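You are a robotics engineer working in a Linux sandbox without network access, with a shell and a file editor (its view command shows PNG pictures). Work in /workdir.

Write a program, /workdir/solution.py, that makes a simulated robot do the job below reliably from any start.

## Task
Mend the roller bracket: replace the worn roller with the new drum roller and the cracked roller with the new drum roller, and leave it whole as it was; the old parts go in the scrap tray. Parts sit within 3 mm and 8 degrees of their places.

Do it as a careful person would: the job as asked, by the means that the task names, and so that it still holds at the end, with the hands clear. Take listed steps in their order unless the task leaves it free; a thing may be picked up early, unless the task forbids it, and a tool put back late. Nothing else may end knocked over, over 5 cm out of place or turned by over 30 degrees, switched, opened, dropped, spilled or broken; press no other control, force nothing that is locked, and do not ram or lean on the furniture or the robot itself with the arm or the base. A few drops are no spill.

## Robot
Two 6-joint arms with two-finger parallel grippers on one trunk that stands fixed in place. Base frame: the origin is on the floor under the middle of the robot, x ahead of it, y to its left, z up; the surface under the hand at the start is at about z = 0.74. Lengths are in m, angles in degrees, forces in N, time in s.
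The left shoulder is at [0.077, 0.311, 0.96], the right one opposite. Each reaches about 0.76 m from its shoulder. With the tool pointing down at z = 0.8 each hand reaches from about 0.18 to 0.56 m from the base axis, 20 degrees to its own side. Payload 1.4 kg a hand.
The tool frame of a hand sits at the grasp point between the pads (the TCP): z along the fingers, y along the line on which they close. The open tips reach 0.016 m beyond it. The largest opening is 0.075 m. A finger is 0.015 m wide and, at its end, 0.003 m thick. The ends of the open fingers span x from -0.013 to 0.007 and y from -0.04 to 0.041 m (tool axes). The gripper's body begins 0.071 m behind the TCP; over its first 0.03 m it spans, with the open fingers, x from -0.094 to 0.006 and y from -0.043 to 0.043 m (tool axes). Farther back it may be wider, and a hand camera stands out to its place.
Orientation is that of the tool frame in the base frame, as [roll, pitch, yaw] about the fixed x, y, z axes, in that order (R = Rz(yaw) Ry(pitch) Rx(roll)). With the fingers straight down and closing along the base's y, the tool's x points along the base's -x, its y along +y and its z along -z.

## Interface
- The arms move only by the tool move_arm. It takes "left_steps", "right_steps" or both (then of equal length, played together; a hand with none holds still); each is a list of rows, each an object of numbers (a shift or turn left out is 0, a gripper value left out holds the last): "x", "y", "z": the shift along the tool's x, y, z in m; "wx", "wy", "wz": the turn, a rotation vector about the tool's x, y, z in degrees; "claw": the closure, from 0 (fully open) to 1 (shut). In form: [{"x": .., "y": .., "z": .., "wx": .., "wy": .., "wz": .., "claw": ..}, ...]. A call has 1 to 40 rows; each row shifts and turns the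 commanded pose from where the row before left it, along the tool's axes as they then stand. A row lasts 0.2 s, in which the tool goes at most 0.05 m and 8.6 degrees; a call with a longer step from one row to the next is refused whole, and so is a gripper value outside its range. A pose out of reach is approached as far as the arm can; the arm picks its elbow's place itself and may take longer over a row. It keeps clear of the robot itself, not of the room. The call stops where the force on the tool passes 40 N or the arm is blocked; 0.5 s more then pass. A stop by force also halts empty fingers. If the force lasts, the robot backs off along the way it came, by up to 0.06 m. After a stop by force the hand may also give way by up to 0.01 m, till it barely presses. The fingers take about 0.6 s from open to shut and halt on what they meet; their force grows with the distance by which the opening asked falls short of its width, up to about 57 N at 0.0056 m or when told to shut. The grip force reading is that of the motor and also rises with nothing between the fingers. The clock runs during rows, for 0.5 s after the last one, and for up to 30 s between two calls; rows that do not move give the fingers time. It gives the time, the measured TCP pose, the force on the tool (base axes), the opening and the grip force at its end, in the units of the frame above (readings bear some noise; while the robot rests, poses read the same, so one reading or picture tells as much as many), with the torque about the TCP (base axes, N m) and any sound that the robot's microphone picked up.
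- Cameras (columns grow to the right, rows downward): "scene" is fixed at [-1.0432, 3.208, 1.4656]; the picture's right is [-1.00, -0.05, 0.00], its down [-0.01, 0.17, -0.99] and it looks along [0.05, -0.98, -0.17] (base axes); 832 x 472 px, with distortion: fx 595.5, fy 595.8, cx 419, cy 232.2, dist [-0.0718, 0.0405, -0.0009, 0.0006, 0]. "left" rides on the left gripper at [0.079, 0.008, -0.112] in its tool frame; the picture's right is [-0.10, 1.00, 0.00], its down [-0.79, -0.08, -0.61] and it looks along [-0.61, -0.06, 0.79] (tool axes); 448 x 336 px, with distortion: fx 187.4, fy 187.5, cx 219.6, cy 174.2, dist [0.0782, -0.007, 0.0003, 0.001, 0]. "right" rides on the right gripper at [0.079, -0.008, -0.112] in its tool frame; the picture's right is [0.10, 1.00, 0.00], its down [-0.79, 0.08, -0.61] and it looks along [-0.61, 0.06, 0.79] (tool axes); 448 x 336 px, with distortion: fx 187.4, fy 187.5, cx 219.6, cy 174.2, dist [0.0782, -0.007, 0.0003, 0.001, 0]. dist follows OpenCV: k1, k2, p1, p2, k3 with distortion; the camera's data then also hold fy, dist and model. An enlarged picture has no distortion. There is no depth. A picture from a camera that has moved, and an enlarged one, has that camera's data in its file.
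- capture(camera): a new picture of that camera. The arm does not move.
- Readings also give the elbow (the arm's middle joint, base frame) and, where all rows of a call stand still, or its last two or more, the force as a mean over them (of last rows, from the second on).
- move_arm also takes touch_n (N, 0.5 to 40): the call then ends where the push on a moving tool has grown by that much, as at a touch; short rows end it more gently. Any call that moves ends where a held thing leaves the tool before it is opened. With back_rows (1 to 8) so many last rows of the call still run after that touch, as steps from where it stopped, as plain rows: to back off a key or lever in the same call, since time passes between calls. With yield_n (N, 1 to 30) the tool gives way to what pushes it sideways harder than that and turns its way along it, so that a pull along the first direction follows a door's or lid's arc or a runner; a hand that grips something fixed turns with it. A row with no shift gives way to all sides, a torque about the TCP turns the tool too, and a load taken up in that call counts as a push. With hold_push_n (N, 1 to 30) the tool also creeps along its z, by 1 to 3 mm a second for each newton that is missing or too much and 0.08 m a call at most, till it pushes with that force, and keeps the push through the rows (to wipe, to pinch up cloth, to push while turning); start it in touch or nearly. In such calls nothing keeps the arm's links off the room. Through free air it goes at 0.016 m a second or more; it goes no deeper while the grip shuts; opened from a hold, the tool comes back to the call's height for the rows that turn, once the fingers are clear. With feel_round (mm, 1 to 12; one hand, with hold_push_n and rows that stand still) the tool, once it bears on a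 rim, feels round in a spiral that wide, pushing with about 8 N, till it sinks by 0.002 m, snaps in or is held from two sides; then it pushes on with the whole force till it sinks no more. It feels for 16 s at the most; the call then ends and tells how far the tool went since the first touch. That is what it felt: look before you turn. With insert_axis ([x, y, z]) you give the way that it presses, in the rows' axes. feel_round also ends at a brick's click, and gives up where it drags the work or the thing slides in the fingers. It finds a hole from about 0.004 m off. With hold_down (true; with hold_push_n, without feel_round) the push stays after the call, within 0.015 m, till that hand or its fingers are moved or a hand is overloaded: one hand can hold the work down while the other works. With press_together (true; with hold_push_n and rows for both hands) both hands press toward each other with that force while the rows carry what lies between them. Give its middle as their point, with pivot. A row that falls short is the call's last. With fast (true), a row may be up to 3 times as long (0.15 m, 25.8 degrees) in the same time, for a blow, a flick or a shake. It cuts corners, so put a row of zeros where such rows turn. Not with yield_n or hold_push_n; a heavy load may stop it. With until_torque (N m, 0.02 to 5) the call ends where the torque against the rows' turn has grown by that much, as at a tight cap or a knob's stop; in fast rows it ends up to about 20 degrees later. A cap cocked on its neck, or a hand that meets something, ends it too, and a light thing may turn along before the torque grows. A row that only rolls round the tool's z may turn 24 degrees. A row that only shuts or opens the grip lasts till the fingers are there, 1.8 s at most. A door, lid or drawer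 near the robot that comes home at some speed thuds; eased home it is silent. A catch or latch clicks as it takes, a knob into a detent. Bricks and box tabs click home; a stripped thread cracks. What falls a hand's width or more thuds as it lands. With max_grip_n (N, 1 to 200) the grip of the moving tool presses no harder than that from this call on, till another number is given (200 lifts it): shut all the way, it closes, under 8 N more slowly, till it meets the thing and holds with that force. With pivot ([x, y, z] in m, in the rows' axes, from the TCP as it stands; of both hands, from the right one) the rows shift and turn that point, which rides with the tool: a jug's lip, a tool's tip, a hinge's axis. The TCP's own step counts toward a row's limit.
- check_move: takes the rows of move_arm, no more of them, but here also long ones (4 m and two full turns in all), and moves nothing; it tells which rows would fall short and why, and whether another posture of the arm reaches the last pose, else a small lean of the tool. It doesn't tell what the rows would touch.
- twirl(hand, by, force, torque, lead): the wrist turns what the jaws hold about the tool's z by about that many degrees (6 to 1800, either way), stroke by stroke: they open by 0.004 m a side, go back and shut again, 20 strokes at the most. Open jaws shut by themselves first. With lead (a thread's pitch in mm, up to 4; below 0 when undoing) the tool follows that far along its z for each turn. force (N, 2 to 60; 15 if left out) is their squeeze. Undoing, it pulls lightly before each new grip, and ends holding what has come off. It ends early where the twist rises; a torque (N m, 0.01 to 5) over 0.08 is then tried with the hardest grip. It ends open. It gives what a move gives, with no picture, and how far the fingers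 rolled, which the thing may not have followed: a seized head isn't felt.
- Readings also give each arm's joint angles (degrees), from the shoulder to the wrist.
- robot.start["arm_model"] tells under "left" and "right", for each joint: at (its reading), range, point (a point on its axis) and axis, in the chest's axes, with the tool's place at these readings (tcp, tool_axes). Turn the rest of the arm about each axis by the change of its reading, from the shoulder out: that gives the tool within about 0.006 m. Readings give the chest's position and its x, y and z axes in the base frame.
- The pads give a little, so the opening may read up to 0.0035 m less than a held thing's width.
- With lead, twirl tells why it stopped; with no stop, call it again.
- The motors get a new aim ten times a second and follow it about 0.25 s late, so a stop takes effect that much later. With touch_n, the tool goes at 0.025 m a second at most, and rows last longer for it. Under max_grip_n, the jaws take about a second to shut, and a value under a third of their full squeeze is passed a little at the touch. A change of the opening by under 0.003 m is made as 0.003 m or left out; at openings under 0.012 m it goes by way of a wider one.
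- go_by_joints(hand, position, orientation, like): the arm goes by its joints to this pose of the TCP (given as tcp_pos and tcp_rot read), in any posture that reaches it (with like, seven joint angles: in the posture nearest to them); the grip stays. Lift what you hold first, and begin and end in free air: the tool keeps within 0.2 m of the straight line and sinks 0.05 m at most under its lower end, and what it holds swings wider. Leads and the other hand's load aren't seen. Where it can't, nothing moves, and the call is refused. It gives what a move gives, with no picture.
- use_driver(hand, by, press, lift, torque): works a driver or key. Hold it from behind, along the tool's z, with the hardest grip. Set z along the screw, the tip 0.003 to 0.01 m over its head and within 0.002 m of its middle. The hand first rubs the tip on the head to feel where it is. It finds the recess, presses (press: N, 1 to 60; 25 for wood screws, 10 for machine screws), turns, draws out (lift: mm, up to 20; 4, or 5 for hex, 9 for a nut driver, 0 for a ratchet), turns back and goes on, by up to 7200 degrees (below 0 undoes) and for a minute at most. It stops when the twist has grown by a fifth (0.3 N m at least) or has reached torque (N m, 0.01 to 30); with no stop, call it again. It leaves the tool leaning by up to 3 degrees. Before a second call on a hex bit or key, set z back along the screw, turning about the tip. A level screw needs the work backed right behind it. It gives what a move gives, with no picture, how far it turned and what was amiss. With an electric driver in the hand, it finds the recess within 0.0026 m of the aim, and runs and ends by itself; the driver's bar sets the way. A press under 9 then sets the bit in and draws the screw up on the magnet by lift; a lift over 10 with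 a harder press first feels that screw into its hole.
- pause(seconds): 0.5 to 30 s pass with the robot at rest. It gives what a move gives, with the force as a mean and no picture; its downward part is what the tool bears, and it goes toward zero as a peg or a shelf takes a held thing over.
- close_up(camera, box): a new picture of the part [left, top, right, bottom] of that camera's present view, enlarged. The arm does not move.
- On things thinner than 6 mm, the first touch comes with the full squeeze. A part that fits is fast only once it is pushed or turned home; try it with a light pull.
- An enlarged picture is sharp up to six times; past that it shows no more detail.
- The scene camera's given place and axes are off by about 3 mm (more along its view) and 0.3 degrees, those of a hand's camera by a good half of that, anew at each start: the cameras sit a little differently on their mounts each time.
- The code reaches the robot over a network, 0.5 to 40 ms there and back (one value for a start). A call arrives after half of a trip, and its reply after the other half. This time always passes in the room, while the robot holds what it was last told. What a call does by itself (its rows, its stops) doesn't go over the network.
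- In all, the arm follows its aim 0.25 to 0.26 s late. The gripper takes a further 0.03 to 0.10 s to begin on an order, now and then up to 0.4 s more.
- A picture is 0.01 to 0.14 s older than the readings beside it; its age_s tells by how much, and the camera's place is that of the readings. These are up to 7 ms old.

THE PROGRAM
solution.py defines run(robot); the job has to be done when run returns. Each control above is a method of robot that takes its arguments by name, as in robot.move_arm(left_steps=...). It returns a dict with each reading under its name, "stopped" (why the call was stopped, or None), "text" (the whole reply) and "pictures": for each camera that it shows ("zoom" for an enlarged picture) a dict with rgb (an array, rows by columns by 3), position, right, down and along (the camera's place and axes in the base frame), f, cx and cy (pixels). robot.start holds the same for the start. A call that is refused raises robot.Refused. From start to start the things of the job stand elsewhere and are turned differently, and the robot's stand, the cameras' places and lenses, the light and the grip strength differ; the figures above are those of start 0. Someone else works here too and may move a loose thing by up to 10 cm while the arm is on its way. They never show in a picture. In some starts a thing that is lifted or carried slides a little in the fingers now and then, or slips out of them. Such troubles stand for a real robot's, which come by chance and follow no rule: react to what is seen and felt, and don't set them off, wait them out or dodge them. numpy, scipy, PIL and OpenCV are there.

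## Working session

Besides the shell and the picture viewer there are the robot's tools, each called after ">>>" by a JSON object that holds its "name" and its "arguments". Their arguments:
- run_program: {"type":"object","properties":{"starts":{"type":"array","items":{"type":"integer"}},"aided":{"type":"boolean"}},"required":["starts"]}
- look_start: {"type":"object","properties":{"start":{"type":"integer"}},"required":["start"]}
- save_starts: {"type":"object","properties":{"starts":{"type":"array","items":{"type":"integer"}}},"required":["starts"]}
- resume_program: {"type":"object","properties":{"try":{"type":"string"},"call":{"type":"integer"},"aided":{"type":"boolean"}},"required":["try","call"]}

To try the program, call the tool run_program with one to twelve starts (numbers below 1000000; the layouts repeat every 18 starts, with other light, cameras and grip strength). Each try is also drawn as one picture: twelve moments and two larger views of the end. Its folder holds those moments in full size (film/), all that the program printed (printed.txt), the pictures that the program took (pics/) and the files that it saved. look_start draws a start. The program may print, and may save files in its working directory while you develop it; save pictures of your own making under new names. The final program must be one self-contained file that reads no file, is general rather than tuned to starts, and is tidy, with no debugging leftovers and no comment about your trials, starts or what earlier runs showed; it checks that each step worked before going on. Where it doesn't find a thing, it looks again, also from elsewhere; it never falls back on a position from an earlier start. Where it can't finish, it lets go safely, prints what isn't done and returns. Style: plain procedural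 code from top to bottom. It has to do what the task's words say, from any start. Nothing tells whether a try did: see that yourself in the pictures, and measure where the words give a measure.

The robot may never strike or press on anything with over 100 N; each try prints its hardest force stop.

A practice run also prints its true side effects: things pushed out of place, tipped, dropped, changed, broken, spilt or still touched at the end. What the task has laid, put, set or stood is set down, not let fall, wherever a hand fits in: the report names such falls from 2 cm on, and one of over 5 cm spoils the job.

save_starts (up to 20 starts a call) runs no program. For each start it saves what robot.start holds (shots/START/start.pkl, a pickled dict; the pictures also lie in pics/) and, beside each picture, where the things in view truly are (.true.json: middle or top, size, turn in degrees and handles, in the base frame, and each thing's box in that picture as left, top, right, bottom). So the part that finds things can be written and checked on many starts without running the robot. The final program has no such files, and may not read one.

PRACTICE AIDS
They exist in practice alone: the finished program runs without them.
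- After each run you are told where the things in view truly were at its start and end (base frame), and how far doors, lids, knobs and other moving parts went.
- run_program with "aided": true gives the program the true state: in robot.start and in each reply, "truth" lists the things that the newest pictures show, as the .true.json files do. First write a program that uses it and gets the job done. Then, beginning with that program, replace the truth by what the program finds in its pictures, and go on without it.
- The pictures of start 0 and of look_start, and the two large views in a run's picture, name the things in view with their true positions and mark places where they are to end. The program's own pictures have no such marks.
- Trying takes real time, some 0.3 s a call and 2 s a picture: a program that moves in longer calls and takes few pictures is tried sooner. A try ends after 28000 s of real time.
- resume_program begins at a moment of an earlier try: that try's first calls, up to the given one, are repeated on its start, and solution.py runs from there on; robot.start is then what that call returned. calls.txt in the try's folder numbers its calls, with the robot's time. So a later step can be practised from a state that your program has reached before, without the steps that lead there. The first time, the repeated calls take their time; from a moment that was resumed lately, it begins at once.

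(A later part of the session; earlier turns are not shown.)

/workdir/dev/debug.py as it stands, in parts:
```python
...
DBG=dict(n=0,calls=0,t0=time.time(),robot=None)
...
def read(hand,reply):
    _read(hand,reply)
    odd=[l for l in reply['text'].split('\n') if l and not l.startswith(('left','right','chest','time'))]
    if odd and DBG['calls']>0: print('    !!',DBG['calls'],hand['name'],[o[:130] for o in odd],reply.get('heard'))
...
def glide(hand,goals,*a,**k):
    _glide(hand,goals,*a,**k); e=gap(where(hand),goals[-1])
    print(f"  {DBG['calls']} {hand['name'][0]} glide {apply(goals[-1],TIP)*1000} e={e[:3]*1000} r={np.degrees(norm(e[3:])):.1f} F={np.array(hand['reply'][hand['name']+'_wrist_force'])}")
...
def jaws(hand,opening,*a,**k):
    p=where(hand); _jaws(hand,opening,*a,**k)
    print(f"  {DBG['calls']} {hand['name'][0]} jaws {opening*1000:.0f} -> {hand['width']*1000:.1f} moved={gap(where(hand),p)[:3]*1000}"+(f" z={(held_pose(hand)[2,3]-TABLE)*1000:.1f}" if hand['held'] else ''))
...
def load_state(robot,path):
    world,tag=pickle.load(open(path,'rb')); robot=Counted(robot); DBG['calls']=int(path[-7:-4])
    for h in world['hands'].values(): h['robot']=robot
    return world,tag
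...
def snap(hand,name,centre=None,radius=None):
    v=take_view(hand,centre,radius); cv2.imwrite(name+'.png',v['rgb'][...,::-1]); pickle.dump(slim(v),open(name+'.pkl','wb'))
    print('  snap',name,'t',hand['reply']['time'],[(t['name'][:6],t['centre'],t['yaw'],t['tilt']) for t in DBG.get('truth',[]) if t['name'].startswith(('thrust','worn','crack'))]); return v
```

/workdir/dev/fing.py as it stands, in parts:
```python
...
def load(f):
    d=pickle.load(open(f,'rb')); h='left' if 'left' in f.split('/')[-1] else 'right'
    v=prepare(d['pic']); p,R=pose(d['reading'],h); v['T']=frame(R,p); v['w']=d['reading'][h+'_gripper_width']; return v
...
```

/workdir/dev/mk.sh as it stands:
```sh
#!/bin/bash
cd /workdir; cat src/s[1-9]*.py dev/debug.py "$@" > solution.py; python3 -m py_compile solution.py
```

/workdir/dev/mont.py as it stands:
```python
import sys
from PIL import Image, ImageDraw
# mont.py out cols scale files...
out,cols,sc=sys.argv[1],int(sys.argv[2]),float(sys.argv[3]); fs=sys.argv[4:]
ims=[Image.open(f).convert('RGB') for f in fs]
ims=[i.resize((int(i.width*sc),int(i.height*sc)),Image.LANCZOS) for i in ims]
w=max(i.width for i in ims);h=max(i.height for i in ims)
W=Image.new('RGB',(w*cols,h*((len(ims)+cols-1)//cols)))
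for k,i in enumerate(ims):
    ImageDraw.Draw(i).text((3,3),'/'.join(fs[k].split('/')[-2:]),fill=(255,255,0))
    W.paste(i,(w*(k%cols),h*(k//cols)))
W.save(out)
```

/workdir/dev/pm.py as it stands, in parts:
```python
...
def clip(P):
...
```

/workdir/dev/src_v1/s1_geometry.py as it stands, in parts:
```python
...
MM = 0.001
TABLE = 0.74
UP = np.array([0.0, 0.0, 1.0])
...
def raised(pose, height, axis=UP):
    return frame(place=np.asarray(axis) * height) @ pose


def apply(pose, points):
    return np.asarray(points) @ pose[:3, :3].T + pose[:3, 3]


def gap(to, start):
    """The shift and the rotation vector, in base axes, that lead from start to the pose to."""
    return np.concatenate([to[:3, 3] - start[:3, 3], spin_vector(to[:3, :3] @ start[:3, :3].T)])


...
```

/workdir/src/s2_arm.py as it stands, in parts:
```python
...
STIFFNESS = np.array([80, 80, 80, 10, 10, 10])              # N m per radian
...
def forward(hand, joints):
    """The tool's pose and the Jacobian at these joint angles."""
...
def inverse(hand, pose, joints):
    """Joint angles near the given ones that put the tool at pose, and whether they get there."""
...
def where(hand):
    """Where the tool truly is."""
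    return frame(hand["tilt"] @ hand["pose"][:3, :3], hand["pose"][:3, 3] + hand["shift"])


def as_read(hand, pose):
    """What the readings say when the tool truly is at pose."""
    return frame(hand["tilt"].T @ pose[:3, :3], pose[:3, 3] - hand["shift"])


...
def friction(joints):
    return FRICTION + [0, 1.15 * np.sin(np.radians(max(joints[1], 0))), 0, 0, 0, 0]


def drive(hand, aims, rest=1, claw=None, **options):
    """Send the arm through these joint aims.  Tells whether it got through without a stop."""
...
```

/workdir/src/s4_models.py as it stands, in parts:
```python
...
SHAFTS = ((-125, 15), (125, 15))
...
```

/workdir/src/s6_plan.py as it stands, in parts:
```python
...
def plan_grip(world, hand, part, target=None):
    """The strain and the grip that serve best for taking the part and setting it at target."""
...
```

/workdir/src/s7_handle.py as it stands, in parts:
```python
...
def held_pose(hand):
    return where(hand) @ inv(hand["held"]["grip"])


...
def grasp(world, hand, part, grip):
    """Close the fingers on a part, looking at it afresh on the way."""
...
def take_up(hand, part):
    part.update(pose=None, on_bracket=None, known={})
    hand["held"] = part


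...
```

```bash
cd /workdir; ls shots | head -30; python3 - <<'EOF'
import json,glob
for f in sorted(glob.glob('/workdir/shots/*/pics/*scene.true.json'))[:1]:
    d=json.load(open(f)); print(f); 
    for t in (d if isinstance(d,list) else d.get('things',d)): print(t)
EOF
```

```text
0
1
10
11
12
13
14
15
16
17
2
3
4
5
6
7
8
9
/workdir/shots/0/pics/000_scene.true.json
{'name': 'roller bracket', 'centre': [0.467, 0.048, 0.777], 'size': [0.34, 0.125, 0.074], 'yaw': -107.0, 'tilt': 0, 'foot_top_z': [0.74, 0.814], 'box': [152, 245, 206, 268]}
{'name': 'drum roller', 'centre': [0.448, 0.305, 0.761], 'size': [0.058, 0.058, 0.034], 'yaw': -90.0, 'tilt': 0, 'foot_top_z': [0.744, 0.778], 'box': [159, 265, 171, 272]}
{'name': 'brass spacer', 'centre': [0.518, 0.163, 0.798], 'size': [0.025, 0.024, 0.007], 'yaw': -107.0, 'tilt': 0, 'foot_top_z': [0.795, 0.802]}
{'name': 'idler pulley', 'centre': [0.453, 0.052, 0.778], 'size': [0.05, 0.048, 0.034], 'yaw': -107.0, 'tilt': 0, 'foot_top_z': [0.761, 0.795], 'box': [181, 252, 190, 259]}
{'name': 'brass spacer', 'centre': [0.453, 0.052, 0.798], 'size': [0.025, 0.024, 0.007], 'yaw': -107.0, 'tilt': 0, 'foot_top_z': [0.795, 0.802]}
{'name': 'drum roller', 'centre': [0.542, 0.305, 0.761], 'size': [0.058, 0.058, 0.034], 'yaw': -90.0, 'tilt': 0, 'foot_top_z': [0.744, 0.778], 'box': [142, 264, 154, 272]}
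{'name': 'brass spacer', 'centre': [0.445, -0.076, 0.798], 'size': [0.025, 0.024, 0.007], 'yaw': -107.0, 'tilt': 0, 'foot_top_z': [0.795, 0.802]}
{'name': 'roller clip', 'centre': [0.521, 0.162, 0.807], 'size': [0.031, 0.027, 0.009], 'yaw': -107.0, 'tilt': 0, 'foot_top_z': [0.803, 0.812]}
{'name': 'roller clip', 'centre': [0.456, 0.051, 0.807], 'size': [0.031, 0.027, 0.009], 'yaw': -107.0, 'tilt': 0, 'foot_top_z': [0.803, 0.812]}
{'name': 'roller clip', 'centre': [0.448, -0.077, 0.807], 'size': [0.031, 0.027, 0.009], 'yaw': -107.0, 'tilt': 0, 'foot_top_z': [0.803, 0.812]}
{'name': 'worn roller', 'centre': [0.518, 0.163, 0.778], 'size': [0.058, 0.058, 0.034], 'yaw': -107.0, 'tilt': 0, 'foot_top_z': [0.761, 0.795], 'box': [159, 256, 170, 263]}
{'name': 'cracked roller', 'centre': [0.445, -0.076, 0.778], 'size': [0.058, 0.058, 0.034], 'yaw': -107.0, 'tilt': 0, 'foot_top_z': [0.761, 0.795], 'box': [191, 248, 201, 254]}
{'name': 'scrap', 'top': [0.5, -0.235, 0.744], 'size': [0.142, 0.202], 'yaw': -89.0}
{'name': 'scrap tray', 'centre': [0.5, -0.235, 0.755], 'size': [0.15, 0.21, 0.03], 'yaw': -89.0, 'tilt': 0, 'foot_top_z': [0.74, 0.77], 'box': [178, 245, 219, 254]}
{'name': 'spares tray', 'centre': [0.495, 0.305, 0.746], 'size': [0.12, 0.21, 0.012], 'yaw': -90.0, 'tilt': 0, 'foot_top_z': [0.74, 0.752], 'box': [132, 267, 180, 275]}
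{'name': 'folded blue t-shirt', 'centre': [0.384, 0.479, 0.613], 'size': [0.163, 0.178, 0.02], 'yaw': -89.0, 'tilt': 0, 'foot_top_z': [0.601, 0.625], 'box': [143, 304, 184, 311]}
```

```bash
cd /workdir/runs/017_start36; grep -n '^#' printed.txt | head -20; awk '/^# advance worn/{c++} c>=1 && n++<60' printed.txt | cut -c1-170; python3 - <<'EOF'
import pickle,glob
for f in sorted(glob.glob('v*.pkl')):
    n=int(f[1:4])
    if 75<n<135:
        d=pickle.load(open(f,'rb'))
        print(f,[(t['name'][:6],t['centre'],t['tilt'],t.get('size')) for t in d['truth'] if t['name'].startswith(('thrust','worn')) and abs(t['centre'][2]-0.759)+0>-1 ])
EOF
```

```text
15:# advance clip aside call 22 real 42 cpu 11
59:# advance spacer aside call 63 real 278 cpu 13
79:# advance worn roller tray call 81 real 318 cpu 15
99:# advance worn roller tray call 99 real 372 cpu 19
126:# advance new roller 0 call 126 real 423 cpu 21
165:# advance spacer 0 call 168 real 542 cpu 23
195:# advance clip 0 call 197 real 622 cpu 26
231:# recover clip call 230 real 990 cpu 27
235:# advance clip 0 call 233 real 999 cpu 29
258:# recover clip call 260 real 1352 cpu 30
262:# advance clip 0 call 263 real 1362 cpu 31
286:# recover clip call 292 real 1730 cpu 32
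290:# advance clip 0 call 295 real 1740 cpu 34
311:# recover clip call 316 real 2008 cpu 34
315:# advance clip 0 call 319 real 2017 cpu 36
337:# recover clip call 339 real 2340 cpu 37
341:# advance clip 0 call 342 real 2350 cpu 39
362:# recover clip call 363 real 2605 cpu 39
366:# advance clip 0 call 366 real 2615 cpu 42
389:# recover clip call 388 real 2948 cpu 42
# advance worn roller tray call 81 real 318 cpu 15
  route left relay lean 20
  82 l jaws 75 -> 74.7 moved=[-0.8  0.8 -0.8]
  83 l glide [521.8 159.9 849. ] e=[2.9 0.9 1.1] r=0.3 F=[-7.3  2.4 -0.9]
    v84 bracket 0.75/293 d=[-0.3  0.6 -2. ] r=[-0.2 -0.2  0.2]
  85 l glide [520.8 161.1 822. ] e=[-0.7 -1.6 -0.1] r=0.4 F=[-0.3  0.2  2.2]
    v86 bracket 0.73/284 d=[ 0.3 -2.1 -0.5] r=[ 0.2 -0.  -0.3]
  87 l glide [521.6 158.4 769.5] e=[0.3 0.3 0.9] r=0.1 F=[0.3 0.8 2. ]
    v88 bracket 0.71/259 d=[-0.3 -0.4  0.1] r=[-0.   0.2  0.1]
  89 l jaws 0 -> 56.8 moved=[0.1 0.5 0.5]
  90 l glide [522.1 159.2 842. ] e=[-2.5  1.  -4.2] r=0.7 F=[ 0.5  0.6 -3.1]
    v91 held 0.72/177 d=[ 0.5 -0.3  0.9] r=[-0.4 -0.   0. ]
  92 l glide [337.4  44.3 773.6] e=[-4.9  0.7 -1.4] r=0.5 F=[ 0.6 -0.9  2.1]
    v93 held 0.70/177 d=[ 0.3 -0.3  0.3] r=[-0.1  0.   0. ]
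  94 l glide [337.1  44.6 750.3] e=[-2.5  1.3  2.2] r=0.5 F=[-0.9 -0.5  4.2]
  95 l glide [337.1  44.6 746.5] e=[-1.6  0.5  5.7] r=0.3 F=[-0.7  0.   6.8]
  96 l jaws 0 -> 57.0 moved=[-0.3 -0.6  1.5] z=5.4
  97 l jaws 75 -> 75.0 moved=[-0.1 -0.2  0.1] z=0.1
  98 l glide [335.1  44.3 802.5] e=[-1.7  1.   1.8] r=0.4 F=[-0.5  0.4 -3.4]
    v99 loose 0.77/214 d=[-1.5 -1.5  0.6] r=[-1.7  1.4 -0. ]
# advance worn roller tray call 99 real 372 cpu 19
  route right  lean 20
  100 l glide [280. 470. 970.] e=[-2.1  1.3  1.1] r=0.7 F=[-3.1 -3.9 -4.1]
  101 r jaws 75 -> 75.0 moved=[-0.5  1.4  0.3]
  102 r glide [335.2  37.  809. ] e=[-2.8 -1.   0.5] r=0.3 F=[-4.9 -6.9 -0.3]
    v103 loose 0.79/214 d=[-2.5 23.1  2.3] r=[ 0.3  0.5 -0. ]
  104 r glide [333.5  59.6 782. ] e=[2.4 0.8 0.3] r=0.2 F=[0.4 0.9 2.7]
    v105 loose 0.74/213 d=[-1.2 -0.8  0.5] r=[ 0.1 -0.3  0. ]
  107 r settle 2 [ 3.9  1.7 -0.2] -> [ 0.9 -1.  -0. ] r=[-0.6  0.7  0.1] True
  108 r glide [332.   58.7 748.5] e=[ 0.6  0.4 -0.7] r=0.4 F=[1.6 0.  1.9]
    v109 loose 0.74/204 d=[-1.3  0.3  0.4] r=[-0.4 -0.1  0. ]
  111 r settle 2 [ 1.9 -0.  -1.6] -> [-0.2 -1.5 -0.6] r=[0.  0.5 0.2] True
  112 r jaws 0 -> 55.9 moved=[ 0.6 -1.2 -0.5]
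  113 r glide [331.   56.5 765.9] e=[-2.3 -2.7 -1.8] r=0.4 F=[ 0.  -0.4 -4.4]
    v114 held 0.69/171 d=[1.4 0.6 0.7] r=[ 0.5  0.1 -0. ]
  115 r glide [ 522.9 -244.4  821.7] e=[-2.1 -2.8 -3.1] r=0.9 F=[0.6 0.8 2.6]
    tray [ 495. -240.] 0 was [ 495. -240.] -3
  117 r glide [ 522.5 -240.   776.7] e=[-1.8  0.6 -0.9] r=0.7 F=[ 1.5 -0.5  2.1]
    v118 held 0.73/171 d=[0.  0.2 0.2] r=[ 0.1  0.1 -0. ]
  119 r glide [ 522.5 -240.2  753.4] e=[-1.  -0.3 -0.5] r=0.2 F=[0.7 0.2 2.7]
  120 r glide [ 522.5 -240.2  747. ] e=[ 0.  -0.4 -0.5] r=0.1 F=[-1.3 -0.5  2.4]
  121 r glide [ 522.5 -240.2  740.5] e=[0.5 0.3 2.4] r=0.5 F=[ 0.1 -0.9  5.7]
  122 r glide [ 522.5 -240.2  736.9] e=[ 1.2 -1.7  5.7] r=0.4 F=[-9.  -0.1  5.6]
  123 r jaws 0 -> 55.9 moved=[0.3 0.3 1.2] z=-3.6
  124 r jaws 75 -> 75.0 moved=[0.  0.3 0.1] z=4.1
  125 r glide [ 524.1 -241.4  805.5] e=[0.7 0.  1.4] r=0.1 F=[-0.3 -0.5 -3.5]
    v126 loose 0.74/213 d=[-0.5 -1.4  0.3] r=[-1.   1.4  0. ]
# advance new roller 0 call 126 real 423 cpu 21
  route left  lean 20
  127 r glide [ 280. -470.  970.] e=[-0.9 -1.7  1.1] r=0.7 F=[ 1.5 -0.4 -3. ]
  128 l jaws 75 -> 75.0 moved=[-0.2 -1.   0.4]
  129 l glide [460.5 311.1 813. ] e=[-0.9 -1.3 -1.4] r=0.3 F=[-6.4  0.   0.6]
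    v130 loose 0.80/213 d=[-4.8 -0.5 -5.5] r=[ 2.4 -2.4  0. ]
  131 l glide [452.  306.8 786. ] e=[ 1.4  0.7 -0.3] r=0.4 F=[0.  0.6 3.3]
    v132 loose 0.83/212 d=[-0.5 -1.2  0. ] r=[ 0.3 -0.  -0. ]
  133 l settle 1 [ 1.9  2.  -0.4] -> [1.7 0.5 0.6] r=[-0.8  0.1 -0.2] True
  134 l glide [451.5 305.3 752.5] e=[ 0.7 -0.2 -1.5] r=0.2 F=[0.  0.2 2.9]
    v135 loose 0.80/204 d=[-0.  -0.2 -0.4] r=[ 0.   0.2 -0. ]
  136 l settle 1 [ 0.6 -0.  -1.6] -> [1.3 0.1 0.5] r=[-0.2 -0.3  0.1] True
  137 l jaws 0 -> 55.7 moved=[-0.1  0.5 -0.7]
v081_loose.pkl [('worn r', [0.518, 0.163, 0.778], 0, [0.058, 0.058, 0.034])]
v084_bracket.pkl [('worn r', [0.518, 0.163, 0.778], 0, [0.058, 0.058, 0.034])]
v086_bracket.pkl [('worn r', [0.518, 0.163, 0.778], 0, [0.058, 0.058, 0.034])]
v088_bracket.pkl [('worn r', [0.518, 0.163, 0.778], 0, [0.058, 0.058, 0.034])]
v091_held.pkl [('worn r', [0.515, 0.163, 0.843], 1, [0.058, 0.058, 0.034])]
v093_held.pkl [('thrust', [0.331, 0.058, 0.742], 4, [0.026, 0.025, 0.003]), ('thrust', [0.452, 0.052, 0.759], 0, [0.026, 0.025, 0.003]), ('thrust', [0.445, -0.076, 0.759], 0, [0.026, 0.025, 0.003]), ('worn r', [0.333, 0.056, 0.779], 2, [0.058, 0.058, 0.034])]
v099_loose.pkl [('worn r', [0.336, 0.056, 0.76], 0, [0.058, 0.058, 0.034])]
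v103_loose.pkl [('worn r', [0.336, 0.056, 0.76], 0, [0.058, 0.058, 0.034])]
v105_loose.pkl [('worn r', [0.336, 0.056, 0.76], 0, [0.058, 0.058, 0.034])]
v109_loose.pkl [('worn r', [0.336, 0.056, 0.76], 0, [0.058, 0.058, 0.034])]
v114_held.pkl [('thrust', [0.333, 0.057, 0.741], 0, [0.026, 0.025, 0.003]), ('worn r', [0.333, 0.053, 0.775], 0, [0.058, 0.058, 0.034])]
v118_held.pkl [('worn r', [0.529, -0.24, 0.794], 2, [0.058, 0.058, 0.034])]
v126_loose.pkl [('worn r', [0.532, -0.24, 0.761], 0, [0.058, 0.058, 0.034])]
v130_loose.pkl [('worn r', [0.532, -0.24, 0.761], 0, [0.058, 0.058, 0.034])]
v132_loose.pkl [('worn r', [0.532, -0.24, 0.761], 0, [0.058, 0.058, 0.034])]
```

```bash
cd /workdir/runs; for s in 37 39; do cd 017_start$s; echo == $s; grep '^#' printed.txt | head -8; python3 - <<'EOF'
import pickle,glob
T={int(l.split()[0]):l.split()[1] for l in open('calls.txt') if l[0].isdigit()}
for f in sorted(glob.glob('v*.pkl')):
    n=int(f[1:4])
    if 80<n<150:
        d=pickle.load(open(f,'rb'))
        print(f,T[n],[(t['name'][:6],t['centre'],t['tilt']) for t in d['truth'] if t['name'].startswith(('thrust','worn')) and t['centre'][2]!=0.759 ])
EOF
cd ..; done; head -5 017_start36/calls.txt; sed -n 90,96p 017_start36/calls.txt
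```

```text
== 37
# advance clip aside call 22 real 42 cpu 11
# advance spacer aside call 65 real 276 cpu 14
# advance worn roller tray call 84 real 308 cpu 15
# advance worn roller tray call 102 real 369 cpu 18
# advance new roller 0 call 124 real 426 cpu 22
# recover new roller call 161 real 643 cpu 25
# advance new roller 0 call 164 real 667 cpu 26
# advance spacer 0 call 193 real 868 cpu 27
v084_loose.pkl 124.3 [('worn r', [0.543, 0.252, 0.778], 0)]
v087_bracket.pkl 129.6 [('worn r', [0.543, 0.252, 0.778], 0)]
v089_bracket.pkl 131.7 [('worn r', [0.543, 0.252, 0.778], 0)]
v091_bracket.pkl 134.8 [('worn r', [0.543, 0.252, 0.778], 0)]
v094_held.pkl 140.4 [('worn r', [0.54, 0.252, 0.845], 1)]
v096_held.pkl 144.7 [('worn r', [0.317, 0.101, 0.777], 1)]
v102_loose.pkl 153.5 [('worn r', [0.318, 0.1, 0.76], 0)]
v106_loose.pkl 166.1 [('worn r', [0.318, 0.1, 0.76], 0)]
v108_loose.pkl 167.8 [('worn r', [0.318, 0.1, 0.76], 0)]
v111_loose.pkl 171.2 [('worn r', [0.318, 0.1, 0.76], 0)]
v114_held.pkl 174.7 [('worn r', [0.316, 0.097, 0.774], 1)]
v118_held.pkl 183.7 [('worn r', [0.625, -0.164, 0.782], 3)]
v124_loose.pkl 192.5 [('worn r', [0.626, -0.166, 0.764], 0)]
v128_loose.pkl 203.0 [('worn r', [0.626, -0.166, 0.764], 0)]
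v130_loose.pkl 205.0 [('worn r', [0.626, -0.166, 0.764], 0)]
v132_loose.pkl 207.5 [('worn r', [0.626, -0.166, 0.764], 0)]
v136_held.pkl 212.2 [('worn r', [0.626, -0.166, 0.764], 0)]
v138_held.pkl 215.3 [('worn r', [0.626, -0.166, 0.764], 0)]
v139_bracket.pkl 215.4 [('worn r', [0.626, -0.166, 0.764], 0)]
v141_held.pkl 217.5 [('worn r', [0.626, -0.166, 0.764], 0)]
v142_bracket.pkl 217.6 [('worn r', [0.626, -0.166, 0.764], 0)]
== 39
# advance clip aside call 22 real 42 cpu 11
# advance spacer aside call 62 real 299 cpu 14
# advance worn roller tray call 82 real 333 cpu 16
# advance new roller 0 call 107 real 412 cpu 18
# advance spacer 0 call 143 real 519 cpu 21
# advance clip 0 call 171 real 603 cpu 23
# advance clip aside call 211 real 834 cpu 25
# recover clip call 246 real 1038 cpu 27
v082_loose.pkl 121.9 [('worn r', [0.352, 0.142, 0.778], 0)]
v086_bracket.pkl 133.9 [('worn r', [0.352, 0.142, 0.778], 0)]
v088_bracket.pkl 135.7 [('worn r', [0.352, 0.142, 0.778], 0)]
v090_bracket.pkl 138.9 [('worn r', [0.352, 0.142, 0.778], 0)]
v097_held.pkl 149.0 [('worn r', [0.349, 0.139, 0.84], 1)]
v101_held.pkl 155.8 [('worn r', [0.568, -0.25, 0.785], 2)]
v107_loose.pkl 164.7 [('worn r', [0.568, -0.25, 0.764], 0)]
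v111_loose.pkl 174.5 [('worn r', [0.568, -0.25, 0.764], 0)]
v113_loose.pkl 176.3 [('worn r', [0.568, -0.25, 0.764], 0)]
v116_loose.pkl 179.7 [('worn r', [0.568, -0.25, 0.764], 0)]
v119_held.pkl 183.1 [('worn r', [0.568, -0.25, 0.764], 0)]
v121_held.pkl 186.8 [('worn r', [0.568, -0.25, 0.764], 0)]
v122_bracket.pkl 186.9 [('worn r', [0.568, -0.25, 0.764], 0)]
v124_held.pkl 189.3 [('worn r', [0.568, -0.25, 0.764], 0)]
v125_bracket.pkl 189.4 [('worn r', [0.568, -0.25, 0.764], 0)]
v143_bracket.pkl 214.8 [('worn r', [0.568, -0.25, 0.764], 0)]
v146_loose.pkl 219.5 [('worn r', [0.568, -0.25, 0.764], 0)]
v148_loose.pkl 221.5 [('worn r', [0.568, -0.25, 0.764], 0)]
1 1.8 s move_arm
2 4.3 s move_arm
3 6.0 s move_arm
4 6.0 s close_up
5 6.1 s capture
90 140.3 s move_arm
91 140.3 s close_up
92 144.4 s move_arm
93 144.5 s close_up
94 146.9 s move_arm
95 148.2 s move_arm
96 150.0 s move_arm
```

```bash
cd /workdir; cat > dev/x7.py <<'EOF'
def work(hand, poses, force, rest=2):
    joints=hand['joints']; aims=[]; 
    for pose in poses:
        new=inverse(hand,as_read(hand,pose),joints)[0]
        per=np.degrees(forward(hand,new)[1].T[:,:3]@(hand['tilt'].T@np.array(force))/STIFFNESS)
        aims.append(new+hand['sag']+per+np.clip((new-joints)/0.15,-1,1)*friction(new)); joints=new
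    drive(hand,aims,rest); r=hand['reply']
    print('  work',DBG['calls'],'e',gap(where(hand),poses[-1])[:3]*1000,np.degrees(gap(where(hand),poses[-1])[3:]),'F',r[hand['name']+'_wrist_force'],'z',round((held_pose(hand)[2,3]-TABLE)*1000,1))
def run(robot):
    W,tag=load_state(robot,'/workdir/runs/017_start39/state082.pkl'); L=W['hands']['left']; R=W['hands']['right']; old=W['parts'][2]
    grip=plan_grip(W,L,old)[1]; grasp(W,L,old,grip); take_up(L,old)
    c=lambda: apply(W['bracket'],np.array([*SHAFTS[0],25])*MM)
    start=where(L)
    def stuck(name):
        snap(L,name,c(),0.04)
        print([ (t['name'],t['centre']) for t in DBG['truth'] if 'bracket' in t['name']])
        return not any(t['name'].startswith('thrust') and norm(np.array(t['centre'][:2])-c()[:2])<0.02 for t in DBG['truth'])
    side=start[:3,1]*[1,1,0]
    for k,F in enumerate((5,9)):
        glide(L,[raised(start,0.034)],0.005,free=False)
        for h in range(36,50,2):
            work(L,[raised(start,(h-1)*MM),raised(start,h*MM)],side*F,1)
        jaws(L,0)
        if not stuck(f's_shear{k}'): return
    # over the tip
    for h in range(48,62,2):
        work(L,[raised(start,(h-1)*MM),raised(start,h*MM)],side*6,1)
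    jaws(L,0); stuck('s_tip')
EOF
dev/mk.sh dev/x7.py
```

```text
(no output)
```

>>> {"name": "resume_program", "arguments": {"try": "017_start39", "call": 82, "aided": true}}

```text
start 39: the program ran to its end; ended at 146 s after 19 calls; force stops 0; side effects: dr worn l is still touched; picture: runs/021_start39/film.png
truly, at the start (base frame, m): roller bracket middle [0.403, 0.027, 0.777], turned -59.0 degrees; drum roller middle [0.499, 0.298, 0.761], turned -90.0 degrees; brass spacer middle [0.352, 0.142, 0.798], turned -59.0 degrees; idler pulley middle [0.39, 0.019, 0.778], turned -59.0 degrees; brass spacer middle [0.39, 0.019, 0.798], turned -59.0 degrees; drum roller middle [0.593, 0.299, 0.761], turned -90.0 degrees; brass spacer middle [0.48, -0.073, 0.798], turned -59.0 degrees; roller clip middle [0.355, 0.144, 0.807], turned -59.0 degrees; roller clip middle [0.393, 0.021, 0.807], turned -59.0 degrees; roller clip middle [0.483, -0.071, 0.807], turned -59.0 degrees; worn roller middle [0.352, 0.142, 0.778], turned -59.0 degrees; cracked roller middle [0.48, -0.073, 0.778], turned -59.0 degrees; scrap top [0.545, -0.25, 0.744], turned -90.0 degrees; scrap tray middle [0.545, -0.25, 0.755], turned -90.0 degrees; spares tray middle [0.546, 0.298, 0.746], turned -90.0 degrees; guest tray middle [0.455, 0.02, 0.59], turned -90.0 degrees
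truly, at the end (base frame, m): roller bracket middle [0.403, 0.027, 0.777], turned -59.0 degrees; thrust washer middle [0.352, 0.142, 0.759], turned -57.0 degrees; drum roller middle [0.499, 0.298, 0.761], turned -90.0 degrees; brass spacer middle [0.328, 0.243, 0.743], turned -47.0 degrees; thrust washer middle [0.39, 0.019, 0.759], turned -59.0 degrees; idler pulley middle [0.39, 0.019, 0.778], turned -59.0 degrees; brass spacer middle [0.39, 0.019, 0.798], turned -59.0 degrees; drum roller middle [0.593, 0.299, 0.761], turned -90.0 degrees; brass spacer middle [0.48, -0.073, 0.798], turned -59.0 degrees; roller clip middle [0.436, 0.203, 0.744], turned -69.0 degrees; roller clip middle [0.393, 0.021, 0.807], turned -59.0 degrees; roller clip middle [0.483, -0.071, 0.807], turned -59.0 degrees; worn roller middle [0.352, 0.144, 0.821], turned -59.0 degrees; cracked roller middle [0.48, -0.073, 0.778], turned -59.0 degrees; scrap top [0.545, -0.25, 0.744], turned -90.0 degrees; spares tray middle [0.546, 0.298, 0.746], turned -90.0 degrees
  83 l jaws 75 -> 74.9 moved=[-0.6  0.2 -0.2]
  84 l glide [350.9 138.6 849. ] e=[ 0.2 -1.5  1.1] r=0.6 F=[-4.4  3.6 -1.7]
    v85 bracket 0.64/505 d=[1.1 1.4 0.7] r=[ 0.  -0.2  0. ]
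  86 l glide [351.5 139.9 822. ] e=[-2.1  0.6 -1.3] r=0.5 F=[ 0.6 -1.4  1.5]
    v87 bracket 0.62/542 d=[ 1.3  1.3 -0.4] r=[-0.1 -0.1  0.2]
  88 l settle 1 [-2.8 -0.6 -0.6] -> [-0.7  0.  -0.1] r=[ 0.4  0.2 -0. ] True
  89 l glide [352.  141.2 769.5] e=[-1.2 -0.7 -0.4] r=0.5 F=[ 0.2 -0.5  3.5]
    v90 bracket 0.61/339 d=[-0.7 -1.  -0.2] r=[0.  0.4 0.1]
  91 l jaws 0 -> 56.2 moved=[ 0.4 -0.3  0.5]
  92 l glide [351.3 140.1 803.3] e=[-0.2 -0.4 -1.3] r=0.2 F=[ 0.4  0.7 -4.3]
  work 93 e [-0.2  2.7 -3.5] [0.7 0.1 0.2] F [1.0, -3.8, -4.5] z 54.0
  work 94 e [-0.2  2.9 -5.2] [0.7 0.1 0.2] F [1.2, -4.5, -6.0] z 54.3
  work 95 e [-0.3  3.1 -6.7] [0.7 0.2 0.2] F [1.6, -4.0, -6.7] z 54.8
  work 96 e [ 0.   3.3 -5.5] [0.8 0.2 0.2] F [1.1, -4.4, -6.7] z 58.0
  work 97 e [-0.3  3.3 -6.4] [0.8 0.2 0.2] F [1.4, -4.7, -7.2] z 59.1
  work 98 e [-0.3  3.4 -7. ] [0.9 0.2 0.2] F [2.2, -4.6, -7.7] z 60.5
  work 99 e [-0.3  4.5 -4.7] [1.2 0.2 0.3] F [2.1, -4.1, -5.6] z 64.8
  100 l jaws 0 -> 56.2 moved=[ 0.2 -2.2 -0.5] z=64.3
  snap s_shear0 t 145.7 [('thrust', [0.352, 0.142, 0.759], -57.0, 0), ('thrust', [0.39, 0.019, 0.759], -59.0, 0), ('worn r', [0.352, 0.144, 0.821], -59.0, 1), ('cracke', [0.48, -0.073, 0.778], -59.0, 0)]
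[('roller bracket', [0.403, 0.027, 0.777])]
```

```bash
cd /workdir/runs/021_start39; cat printed.txt | cut -c1-220 | tail -n +9; python3 ../../dev/mont.py /tmp/m1.png 3 1 s_*.png
```

```text
  91 l jaws 0 -> 56.2 moved=[ 0.4 -0.3  0.5]
  92 l glide [351.3 140.1 803.3] e=[-0.2 -0.4 -1.3] r=0.2 F=[ 0.4  0.7 -4.3]
  work 93 e [-0.2  2.7 -3.5] [0.7 0.1 0.2] F [1.0, -3.8, -4.5] z 54.0
  work 94 e [-0.2  2.9 -5.2] [0.7 0.1 0.2] F [1.2, -4.5, -6.0] z 54.3
  work 95 e [-0.3  3.1 -6.7] [0.7 0.2 0.2] F [1.6, -4.0, -6.7] z 54.8
  work 96 e [ 0.   3.3 -5.5] [0.8 0.2 0.2] F [1.1, -4.4, -6.7] z 58.0
  work 97 e [-0.3  3.3 -6.4] [0.8 0.2 0.2] F [1.4, -4.7, -7.2] z 59.1
  work 98 e [-0.3  3.4 -7. ] [0.9 0.2 0.2] F [2.2, -4.6, -7.7] z 60.5
  work 99 e [-0.3  4.5 -4.7] [1.2 0.2 0.3] F [2.1, -4.1, -5.6] z 64.8
  100 l jaws 0 -> 56.2 moved=[ 0.2 -2.2 -0.5] z=64.3
  snap s_shear0 t 145.7 [('thrust', [0.352, 0.142, 0.759], -57.0, 0), ('thrust', [0.39, 0.019, 0.759], -59.0, 0), ('worn r', [0.352, 0.144, 0.821], -59.0, 1), ('cracke', [0.48, -0.073, 0.778], -59.0, 0)]
[('roller bracket', [0.403, 0.027, 0.777])]
```

```bash
cd /workdir; python3 - <<'EOF'
s=open('dev/x7.py').read()
i=s.index("    side=start")
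s=s[:i]+'''    side=start[:3,1]*[1,1,0]
    for k,(F,lo,hi) in enumerate(((5,2,16),(-5,2,16),(8,2,16),(5,16,38),(5,36,50))):
        glide(L,[raised(start,lo*MM)],0.005,free=False)
        work(L,[raised(start,h*MM) for h in range(lo,hi+1,2)],side*F+UP*1.0,1)
        jaws(L,0)
        if hi<36: glide(L,[raised(start,0.036)],0.005,free=False)
        if not stuck(f's_rub{k}'): return
'''
open('dev/x8.py','w').write(s)
EOF
dev/mk.sh dev/x8.py
```

```text
(no output)
```

>>> {"name": "resume_program", "arguments": {"try": "017_start39", "call": 82, "aided": true}}

```text
start 39: the program ran to its end; ended at 150 s after 20 calls; force stops 0; side effects: dr worn l is still touched; picture: runs/022_start39/film.png
truly, at the start (base frame, m): roller bracket middle [0.403, 0.027, 0.777], turned -59.0 degrees; drum roller middle [0.499, 0.298, 0.761], turned -90.0 degrees; brass spacer middle [0.352, 0.142, 0.798], turned -59.0 degrees; idler pulley middle [0.39, 0.019, 0.778], turned -59.0 degrees; brass spacer middle [0.39, 0.019, 0.798], turned -59.0 degrees; drum roller middle [0.593, 0.299, 0.761], turned -90.0 degrees; brass spacer middle [0.48, -0.073, 0.798], turned -59.0 degrees; roller clip middle [0.355, 0.144, 0.807], turned -59.0 degrees; roller clip middle [0.393, 0.021, 0.807], turned -59.0 degrees; roller clip middle [0.483, -0.071, 0.807], turned -59.0 degrees; worn roller middle [0.352, 0.142, 0.778], turned -59.0 degrees; cracked roller middle [0.48, -0.073, 0.778], turned -59.0 degrees; scrap top [0.545, -0.25, 0.744], turned -90.0 degrees; scrap tray middle [0.545, -0.25, 0.755], turned -90.0 degrees; spares tray middle [0.546, 0.298, 0.746], turned -90.0 degrees; guest tray middle [0.455, 0.02, 0.59], turned -90.0 degrees
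truly, at the end (base frame, m): roller bracket middle [0.403, 0.027, 0.777], turned -59.0 degrees; thrust washer middle [0.352, 0.142, 0.759], turned -56.0 degrees; drum roller middle [0.499, 0.298, 0.761], turned -90.0 degrees; brass spacer middle [0.328, 0.243, 0.743], turned -47.0 degrees; thrust washer middle [0.39, 0.019, 0.759], turned -59.0 degrees; idler pulley middle [0.39, 0.019, 0.778], turned -59.0 degrees; brass spacer middle [0.39, 0.019, 0.798], turned -59.0 degrees; drum roller middle [0.593, 0.299, 0.761], turned -90.0 degrees; brass spacer middle [0.48, -0.073, 0.798], turned -59.0 degrees; roller clip middle [0.436, 0.203, 0.744], turned -69.0 degrees; roller clip middle [0.393, 0.021, 0.807], turned -59.0 degrees; roller clip middle [0.483, -0.071, 0.807], turned -59.0 degrees; worn roller middle [0.352, 0.142, 0.812], turned -59.0 degrees; cracked roller middle [0.48, -0.073, 0.778], turned -59.0 degrees; scrap top [0.545, -0.25, 0.744], turned -90.0 degrees; spares tray middle [0.546, 0.298, 0.746], turned -90.0 degrees
  83 l jaws 75 -> 74.9 moved=[-0.5  0.2 -0.2]
  84 l glide [350.9 138.6 849. ] e=[ 0.1 -2.2  1.3] r=0.7 F=[-4.3  3.7 -0.9]
    v85 bracket 0.65/509 d=[1.2 1.4 0.5] r=[-0.  -0.1  0.1]
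  86 l glide [351.6 140.  822. ] e=[-1.9  0.6 -0.7] r=0.4 F=[-0.3 -0.1  3.1]
    v87 bracket 0.62/550 d=[1.3 1.2 0.4] r=[-0.1 -0.2  0.2]
  89 l settle 2 [-2.6 -0.5 -0.7] -> [-0.5  0.6  0. ] r=[ 0.5 -0.   0.2] True
  90 l glide [352.2 141.2 769.5] e=[-1.9 -0.4 -0.7] r=0.5 F=[ 0.4 -1.1  3.2]
    v91 bracket 0.60/342 d=[-1.  -1.1 -1. ] r=[ 0.1  0.4 -0. ]
  92 l jaws 0 -> 56.2 moved=[-0.1 -0.7  0.1]
  93 l glide [350.3 140.1 771.5] e=[-0.8 -0.5 -0.6] r=0.3 F=[ 0.1  0.7 -3.5]
  work 94 e [ 0.5  2.7 -4.3] [0.6 0.2 0.2] F [0.3, -3.6, -7.1] z 32.8
  95 l jaws 0 -> 56.2 moved=[-0.5 -1.7 -0.2] z=32.6
  96 l glide [350.3 140.1 805.5] e=[-0.1 -1.  -2.2] r=0.3 F=[-0.5 -0.5 -4.9]
  snap s_rub0 t 142.0 [('thrust', [0.39, 0.019, 0.759], -59.0, 0), ('worn r', [0.352, 0.142, 0.811], -59.0, 0), ('cracke', [0.48, -0.073, 0.778], -59.0, 0)]
[('roller bracket', [0.403, 0.027, 0.777])]
  98 l glide [350.3 140.1 771.5] e=[-0.2  0.7 -1.1] r=0.6 F=[0.2 0.2 2.7]
  work 99 e [-1.1 -3.3 -2.1] [-0.5  0.4 -0.3] F [0.5, 3.5, -6.7] z 35.0
  100 l jaws 0 -> 56.2 moved=[ 0.   1.8 -0.9] z=34.1
  101 l glide [350.3 140.1 805.5] e=[ 1.1  0.8 -1.5] r=0.3 F=[ 0.1 -0.6 -4.5]
  snap s_rub1 t 150.1 [('thrust', [0.352, 0.142, 0.759], -56.0, 0), ('thrust', [0.39, 0.019, 0.759], -59.0, 0), ('worn r', [0.352, 0.142, 0.812], -59.0, 0), ('cracke', [0.48, -0.073, 0.778], -59.0, 0)]
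[('roller bracket', [0.403, 0.027, 0.777])]
```

```bash
cd /workdir/runs/022_start39; cat printed.txt | cut -c1-160 | tail -n +9; python3 ../../dev/mont.py /tmp/m1.png 3 1 s_*.png
```

```text
  92 l jaws 0 -> 56.2 moved=[-0.1 -0.7  0.1]
  93 l glide [350.3 140.1 771.5] e=[-0.8 -0.5 -0.6] r=0.3 F=[ 0.1  0.7 -3.5]
  work 94 e [ 0.5  2.7 -4.3] [0.6 0.2 0.2] F [0.3, -3.6, -7.1] z 32.8
  95 l jaws 0 -> 56.2 moved=[-0.5 -1.7 -0.2] z=32.6
  96 l glide [350.3 140.1 805.5] e=[-0.1 -1.  -2.2] r=0.3 F=[-0.5 -0.5 -4.9]
  snap s_rub0 t 142.0 [('thrust', [0.39, 0.019, 0.759], -59.0, 0), ('worn r', [0.352, 0.142, 0.811], -59.0, 0), ('cracke', [0.48, -0.073, 0.778], -59.0, 0)]
[('roller bracket', [0.403, 0.027, 0.777])]
  98 l glide [350.3 140.1 771.5] e=[-0.2  0.7 -1.1] r=0.6 F=[0.2 0.2 2.7]
  work 99 e [-1.1 -3.3 -2.1] [-0.5  0.4 -0.3] F [0.5, 3.5, -6.7] z 35.0
  100 l jaws 0 -> 56.2 moved=[ 0.   1.8 -0.9] z=34.1
  101 l glide [350.3 140.1 805.5] e=[ 1.1  0.8 -1.5] r=0.3 F=[ 0.1 -0.6 -4.5]
  snap s_rub1 t 150.1 [('thrust', [0.352, 0.142, 0.759], -56.0, 0), ('thrust', [0.39, 0.019, 0.759], -59.0, 0), ('worn r', [0.352, 0.142, 0.812], -59.0, 0), ('c
[('roller bracket', [0.403, 0.027, 0.777])]
```

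```bash
cd /workdir/runs; python3 ../dev/mont.py /tmp/m1.png 3 1 022_start39/s_rub0.png 022_start39/s_rub1.png 021_start39/s_shear0.png; cd 017_start37; awk '/^# advance new roller 0 call 124/{c=1} c && n++<75' printed.txt | cut -c1-190
```

```text
# advance new roller 0 call 124 real 426 cpu 22
  route left  lean 20
  125 r glide [ 280. -470.  970.] e=[-0.9 -3.8  3.7] r=0.7 F=[ 1.3  0.8 -2.9]
  126 l jaws 75 -> 75.0 moved=[ 0.1 -1.1 -0.1]
  127 l glide [555.4 410.5 813. ] e=[-5.9 -2.4 -2.1] r=1.3 F=[-9.8 -1.5  0.7]
    v128 loose 0.78/213 d=[-11.3 -17.2  -2.9] r=[-1.6  0.5  0. ]
  129 l glide [544.8 395.7 786. ] e=[0.4 1.  1.4] r=0.3 F=[0.8 0.3 2.6]
    v130 loose 0.77/212 d=[-1.2 -0.4 -0.2] r=[-0.4  0.2  0. ]
  131 l glide [543.9 395.7 752.5] e=[-0.5  1.7 -0.9] r=0.4 F=[1.6 0.5 2.5]
    v132 loose 0.73/203 d=[-0.9  1.8  0.2] r=[ 0.1  0.2 -0. ]
  133 l settle 1 [ 0.4 -0.  -1.6] -> [ 1.3  0.7 -0.1] r=[ 0.4 -0.5  0.3] True
  134 l jaws 0 -> 56.2 moved=[-0.3 -0.1 -0.4]
  135 l glide [544.  398.  770.5] e=[-3.4 -0.2 -2.5] r=0.8 F=[ 0.8 -0.4 -3.5]
    v136 held 0.73/175 d=[1.2 0.9 0.8] r=[ 0.1 -0.2 -0. ]
  137 l glide [539.3 248.4 850.1] e=[-0.6 -4.2 -1.6] r=0.5 F=[0.1 0.3 2.1]
    v138 held 0.69/175 d=[ 0.2 -0.3  0.2] r=[ 0.2  0.2 -0. ]
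    v139 bracket 0.68/137 d=[-0.9  2.2 -1.2] r=[ 1.   0.2 -0.1]
  140 l glide [538.8 248.7 827.9] e=[ 0.6  1.1 -1.4] r=0.3 F=[ 0.1 -0.4  2.2]
    v141 held 0.71/175 d=[-0.2 -0.   0. ] r=[ 0.1  0.  -0. ]
    v142 bracket 0.64/101 d=[ 2.2  0.2 -0.7] r=[0.4 1.4 0.6]
  150 l settle 8 [-2.6  0.6  1.1] -> [0.1 0.4 0. ] r=[-0.1 -1.3 -0.4] False
  151 l glide [542.6 248.9 815.9] e=[-3.5  0.7 -3.2] r=1.0 F=[-8.3  0.8 -1.4]
  152 l glide [542.6 248.9 806.7] e=[-2.  -0.6  4.5] r=0.5 F=[ 0.3 -0.4  5.1]
  153 l jaws 0 -> 56.3 moved=[0.4 0.1 0.5] z=63.8
    !! 154 left ['the left tool went since the first touch: [-0.0013, -0.0002, -0.0184]', 'stopped in row 5 (left hand): it sank and bears again, or is held from two sides; the commanded pos
  155 l glide [539.7 248.7 793. ] e=[0.1 0.2 0.1] r=0.1 F=[-1.5 -1.9 -0.4]
  156 l glide [539.7 248.7 787.1] e=[-0.7  0.5  5.2] r=0.1 F=[ 0.4 -0.1  6.4]
  157 l jaws 0 -> 56.2 moved=[ 0.5 -0.2  0.5] z=44.9
    !! 158 left ['the left tool went since the first touch: [-0.0002, -0.0002, -0.0073]', 'stopped in row 5 (left hand): it sank and bears again, or is held from two sides; the commanded pos
  159 l glide [539.4 247.9 784.2] e=[0.  0.6 0.3] r=0.1 F=[-0.3  0.   0.2]
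  160 l glide [539.4 247.9 778.5] e=[-0.3  0.6  5.2] r=0.1 F=[-0.4 -0.5  5.1]
  161 l jaws 0 -> 56.2 moved=[0.5 0.1 0.4] z=36.3
Trying again: the new roller did not go down the shaft.
# recover new roller call 161 real 643 cpu 25
  162 l glide [539.6 248.6 843.6] e=[-16.1   7.5 -44. ] r=5.7 F=[ -2.5  -0.9 -17.5]
  163 r jaws 75 -> 75.0 moved=[0.3 1.5 0.3]
    v164 search_bracket 0.22/660 d=[-4.9 10.9  5.5] r=[ 6.8  1.8 17.9]
# advance new roller 0 call 164 real 667 cpu 26
  165 l glide [542.8 249.7 849.9] e=[ -7.9  11.8 -33.7] r=4.5 F=[-1.5  1.2 -2.2]
    v166 held 0.72/186 d=[ 2.6 -0.6 -0.3] r=[-2.1 -9.4 -0.3]
    v167 bracket 0.71/75 d=[-6.1 14.   2.9] r=[-0.2 -1.  -0.7]
  168 l glide [535.3 263.7 829.1] e=[ 5.6 -7.2 27.7] r=3.6 F=[ 2.4 -0.9  2. ]
    v169 held 0.76/188 d=[ 1.3 -0.  -5. ] r=[ 0.  -0.8  0. ]
    v170 bracket 0.64/146 d=[-0.7  3.4  0.5] r=[-0.1 -0.2  0.7]
  177 l settle 7 [ 10.4 -12.8  23.5] -> [ 0.1 -0.3  1.2] r=[ 0.1 -0.4 -0.4] True
  178 l glide [531.9 268.  822.2] e=[ 0.9 -0.8  1.9] r=0.6 F=[ 2.8 -0.4  2.1]
  179 l glide [531.9 268.  818.1] e=[ 0.5 -0.9  2.6] r=0.6 F=[-1.4 -1.2  1.4]
  180 l glide [531.9 268.  814.7] e=[ 2.2 -1.1  3.7] r=0.8 F=[-0.1 -0.6  1.4]
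  181 l glide [531.9 268.  812.4] e=[ 2.2 -1.4  3.1] r=0.9 F=[ 1.8 -0.2  1.8]
  182 l glide [531.9 268.  809.5] e=[ 0.7 -0.3  1.4] r=0.6 F=[ 3.9 -0.4  1.5]
  183 l glide [531.9 268.  804.9] e=[ 2.1 -1.   5.8] r=0.9 F=[-5.1  0.8  0. ]
  184 l jaws 0 -> 55.3 moved=[ 0.  -1.2  0.4] z=57.0
    !! 185 left ['the left tool went since the first touch: [0.0001, 0.0, -0.0002]'] None
    !! 186 left ["stopped in row 1 (left hand): the force on the tool changed by as much as was asked; the commanded pose now lies on the row's line"] None
  187 l glide [533.9 265.4 771. ] e=[0.1 1.1 0.1] r=0.1 F=[0.9 0.1 1.6]
  188 l glide [533.9 265.4 765.1] e=[-0.7 -0.1  5.7] r=0.1 F=[ 6.1  0.2 10.9]
  189 l jaws 0 -> 55.3 moved=[0.6 1.3 0.2] z=17.1
  190 l jaws 0 -> 55.3 moved=[ 0.1  0.9 -0.1] z=17.0
  191 l jaws 75 -> 75.0 moved=[0.1 0.1 0. ] z=17.0
  192 l glide [534.  267.6 843.9] e=[-2.5  0.3 -1.7] r=0.2 F=[-1.3 -0.6 -3.4]
    v193 bracket 0.69/300 d=[ 5.1 -0.6 -5.6] r=[-0.1 -2.2 -0.2]
    v193 onshaft 0.69 d=[ 0.  -0.1 -0.4] r=[ 0.1  0.2 -0. ]
# advance spacer 0 call 193 real 868 cpu 27
  route left  lean 20
  194 l jaws 44 -> 43.9 moved=[-1.5  0.2 -0.6]
  195 l glide [418.4 243.  782. ] e=[-0.4  1.6 -0.1] r=0.3 F=[ 6.1 -0.3 -1.8]
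    v196 loose 0.83/106 d=[ 0.2 -2.7 -0.9] r=[-0.2 -0.1  0. ]
  197 l glide [418.6 240.3 755. ] e=[ 0.2  2.8 -2.2] r=0.2 F=[1.3 0.3 2.6]
    v198 loose 0.85/106 d=[-1.8  1.   0.7] r=[-0.3 -0.4 -0. ]
  201 l settle 3 [ 1.9  1.9 -2.9] -> [ 1.   0.2 -0.4] r=[-0.3  0.3 -0.2] True
  202 l glide [416.8 241.3 740.5] e=[-2.8  1.4  1.2] r=0.7 F=[-0.6  0.5  6.8]
    v203 loose 0.78/106 d=[-0.6  0.6  0.4] r=[-0.1 -0.4  0. ]
  208 l settle 5 [-2.4  0.8  0.2] -> [-2.   1.2  0.3] r=[-0.2  0.7 -0. ] False
  209 l jaws 0 -> 23.5 moved=[2.4 0.1 0.2]
  210 l glide [416.8 243.2 759.6] e=[-0.7  0.4 -0.5] r=0.1 F=[-1.5  0.3 -3.9]
```

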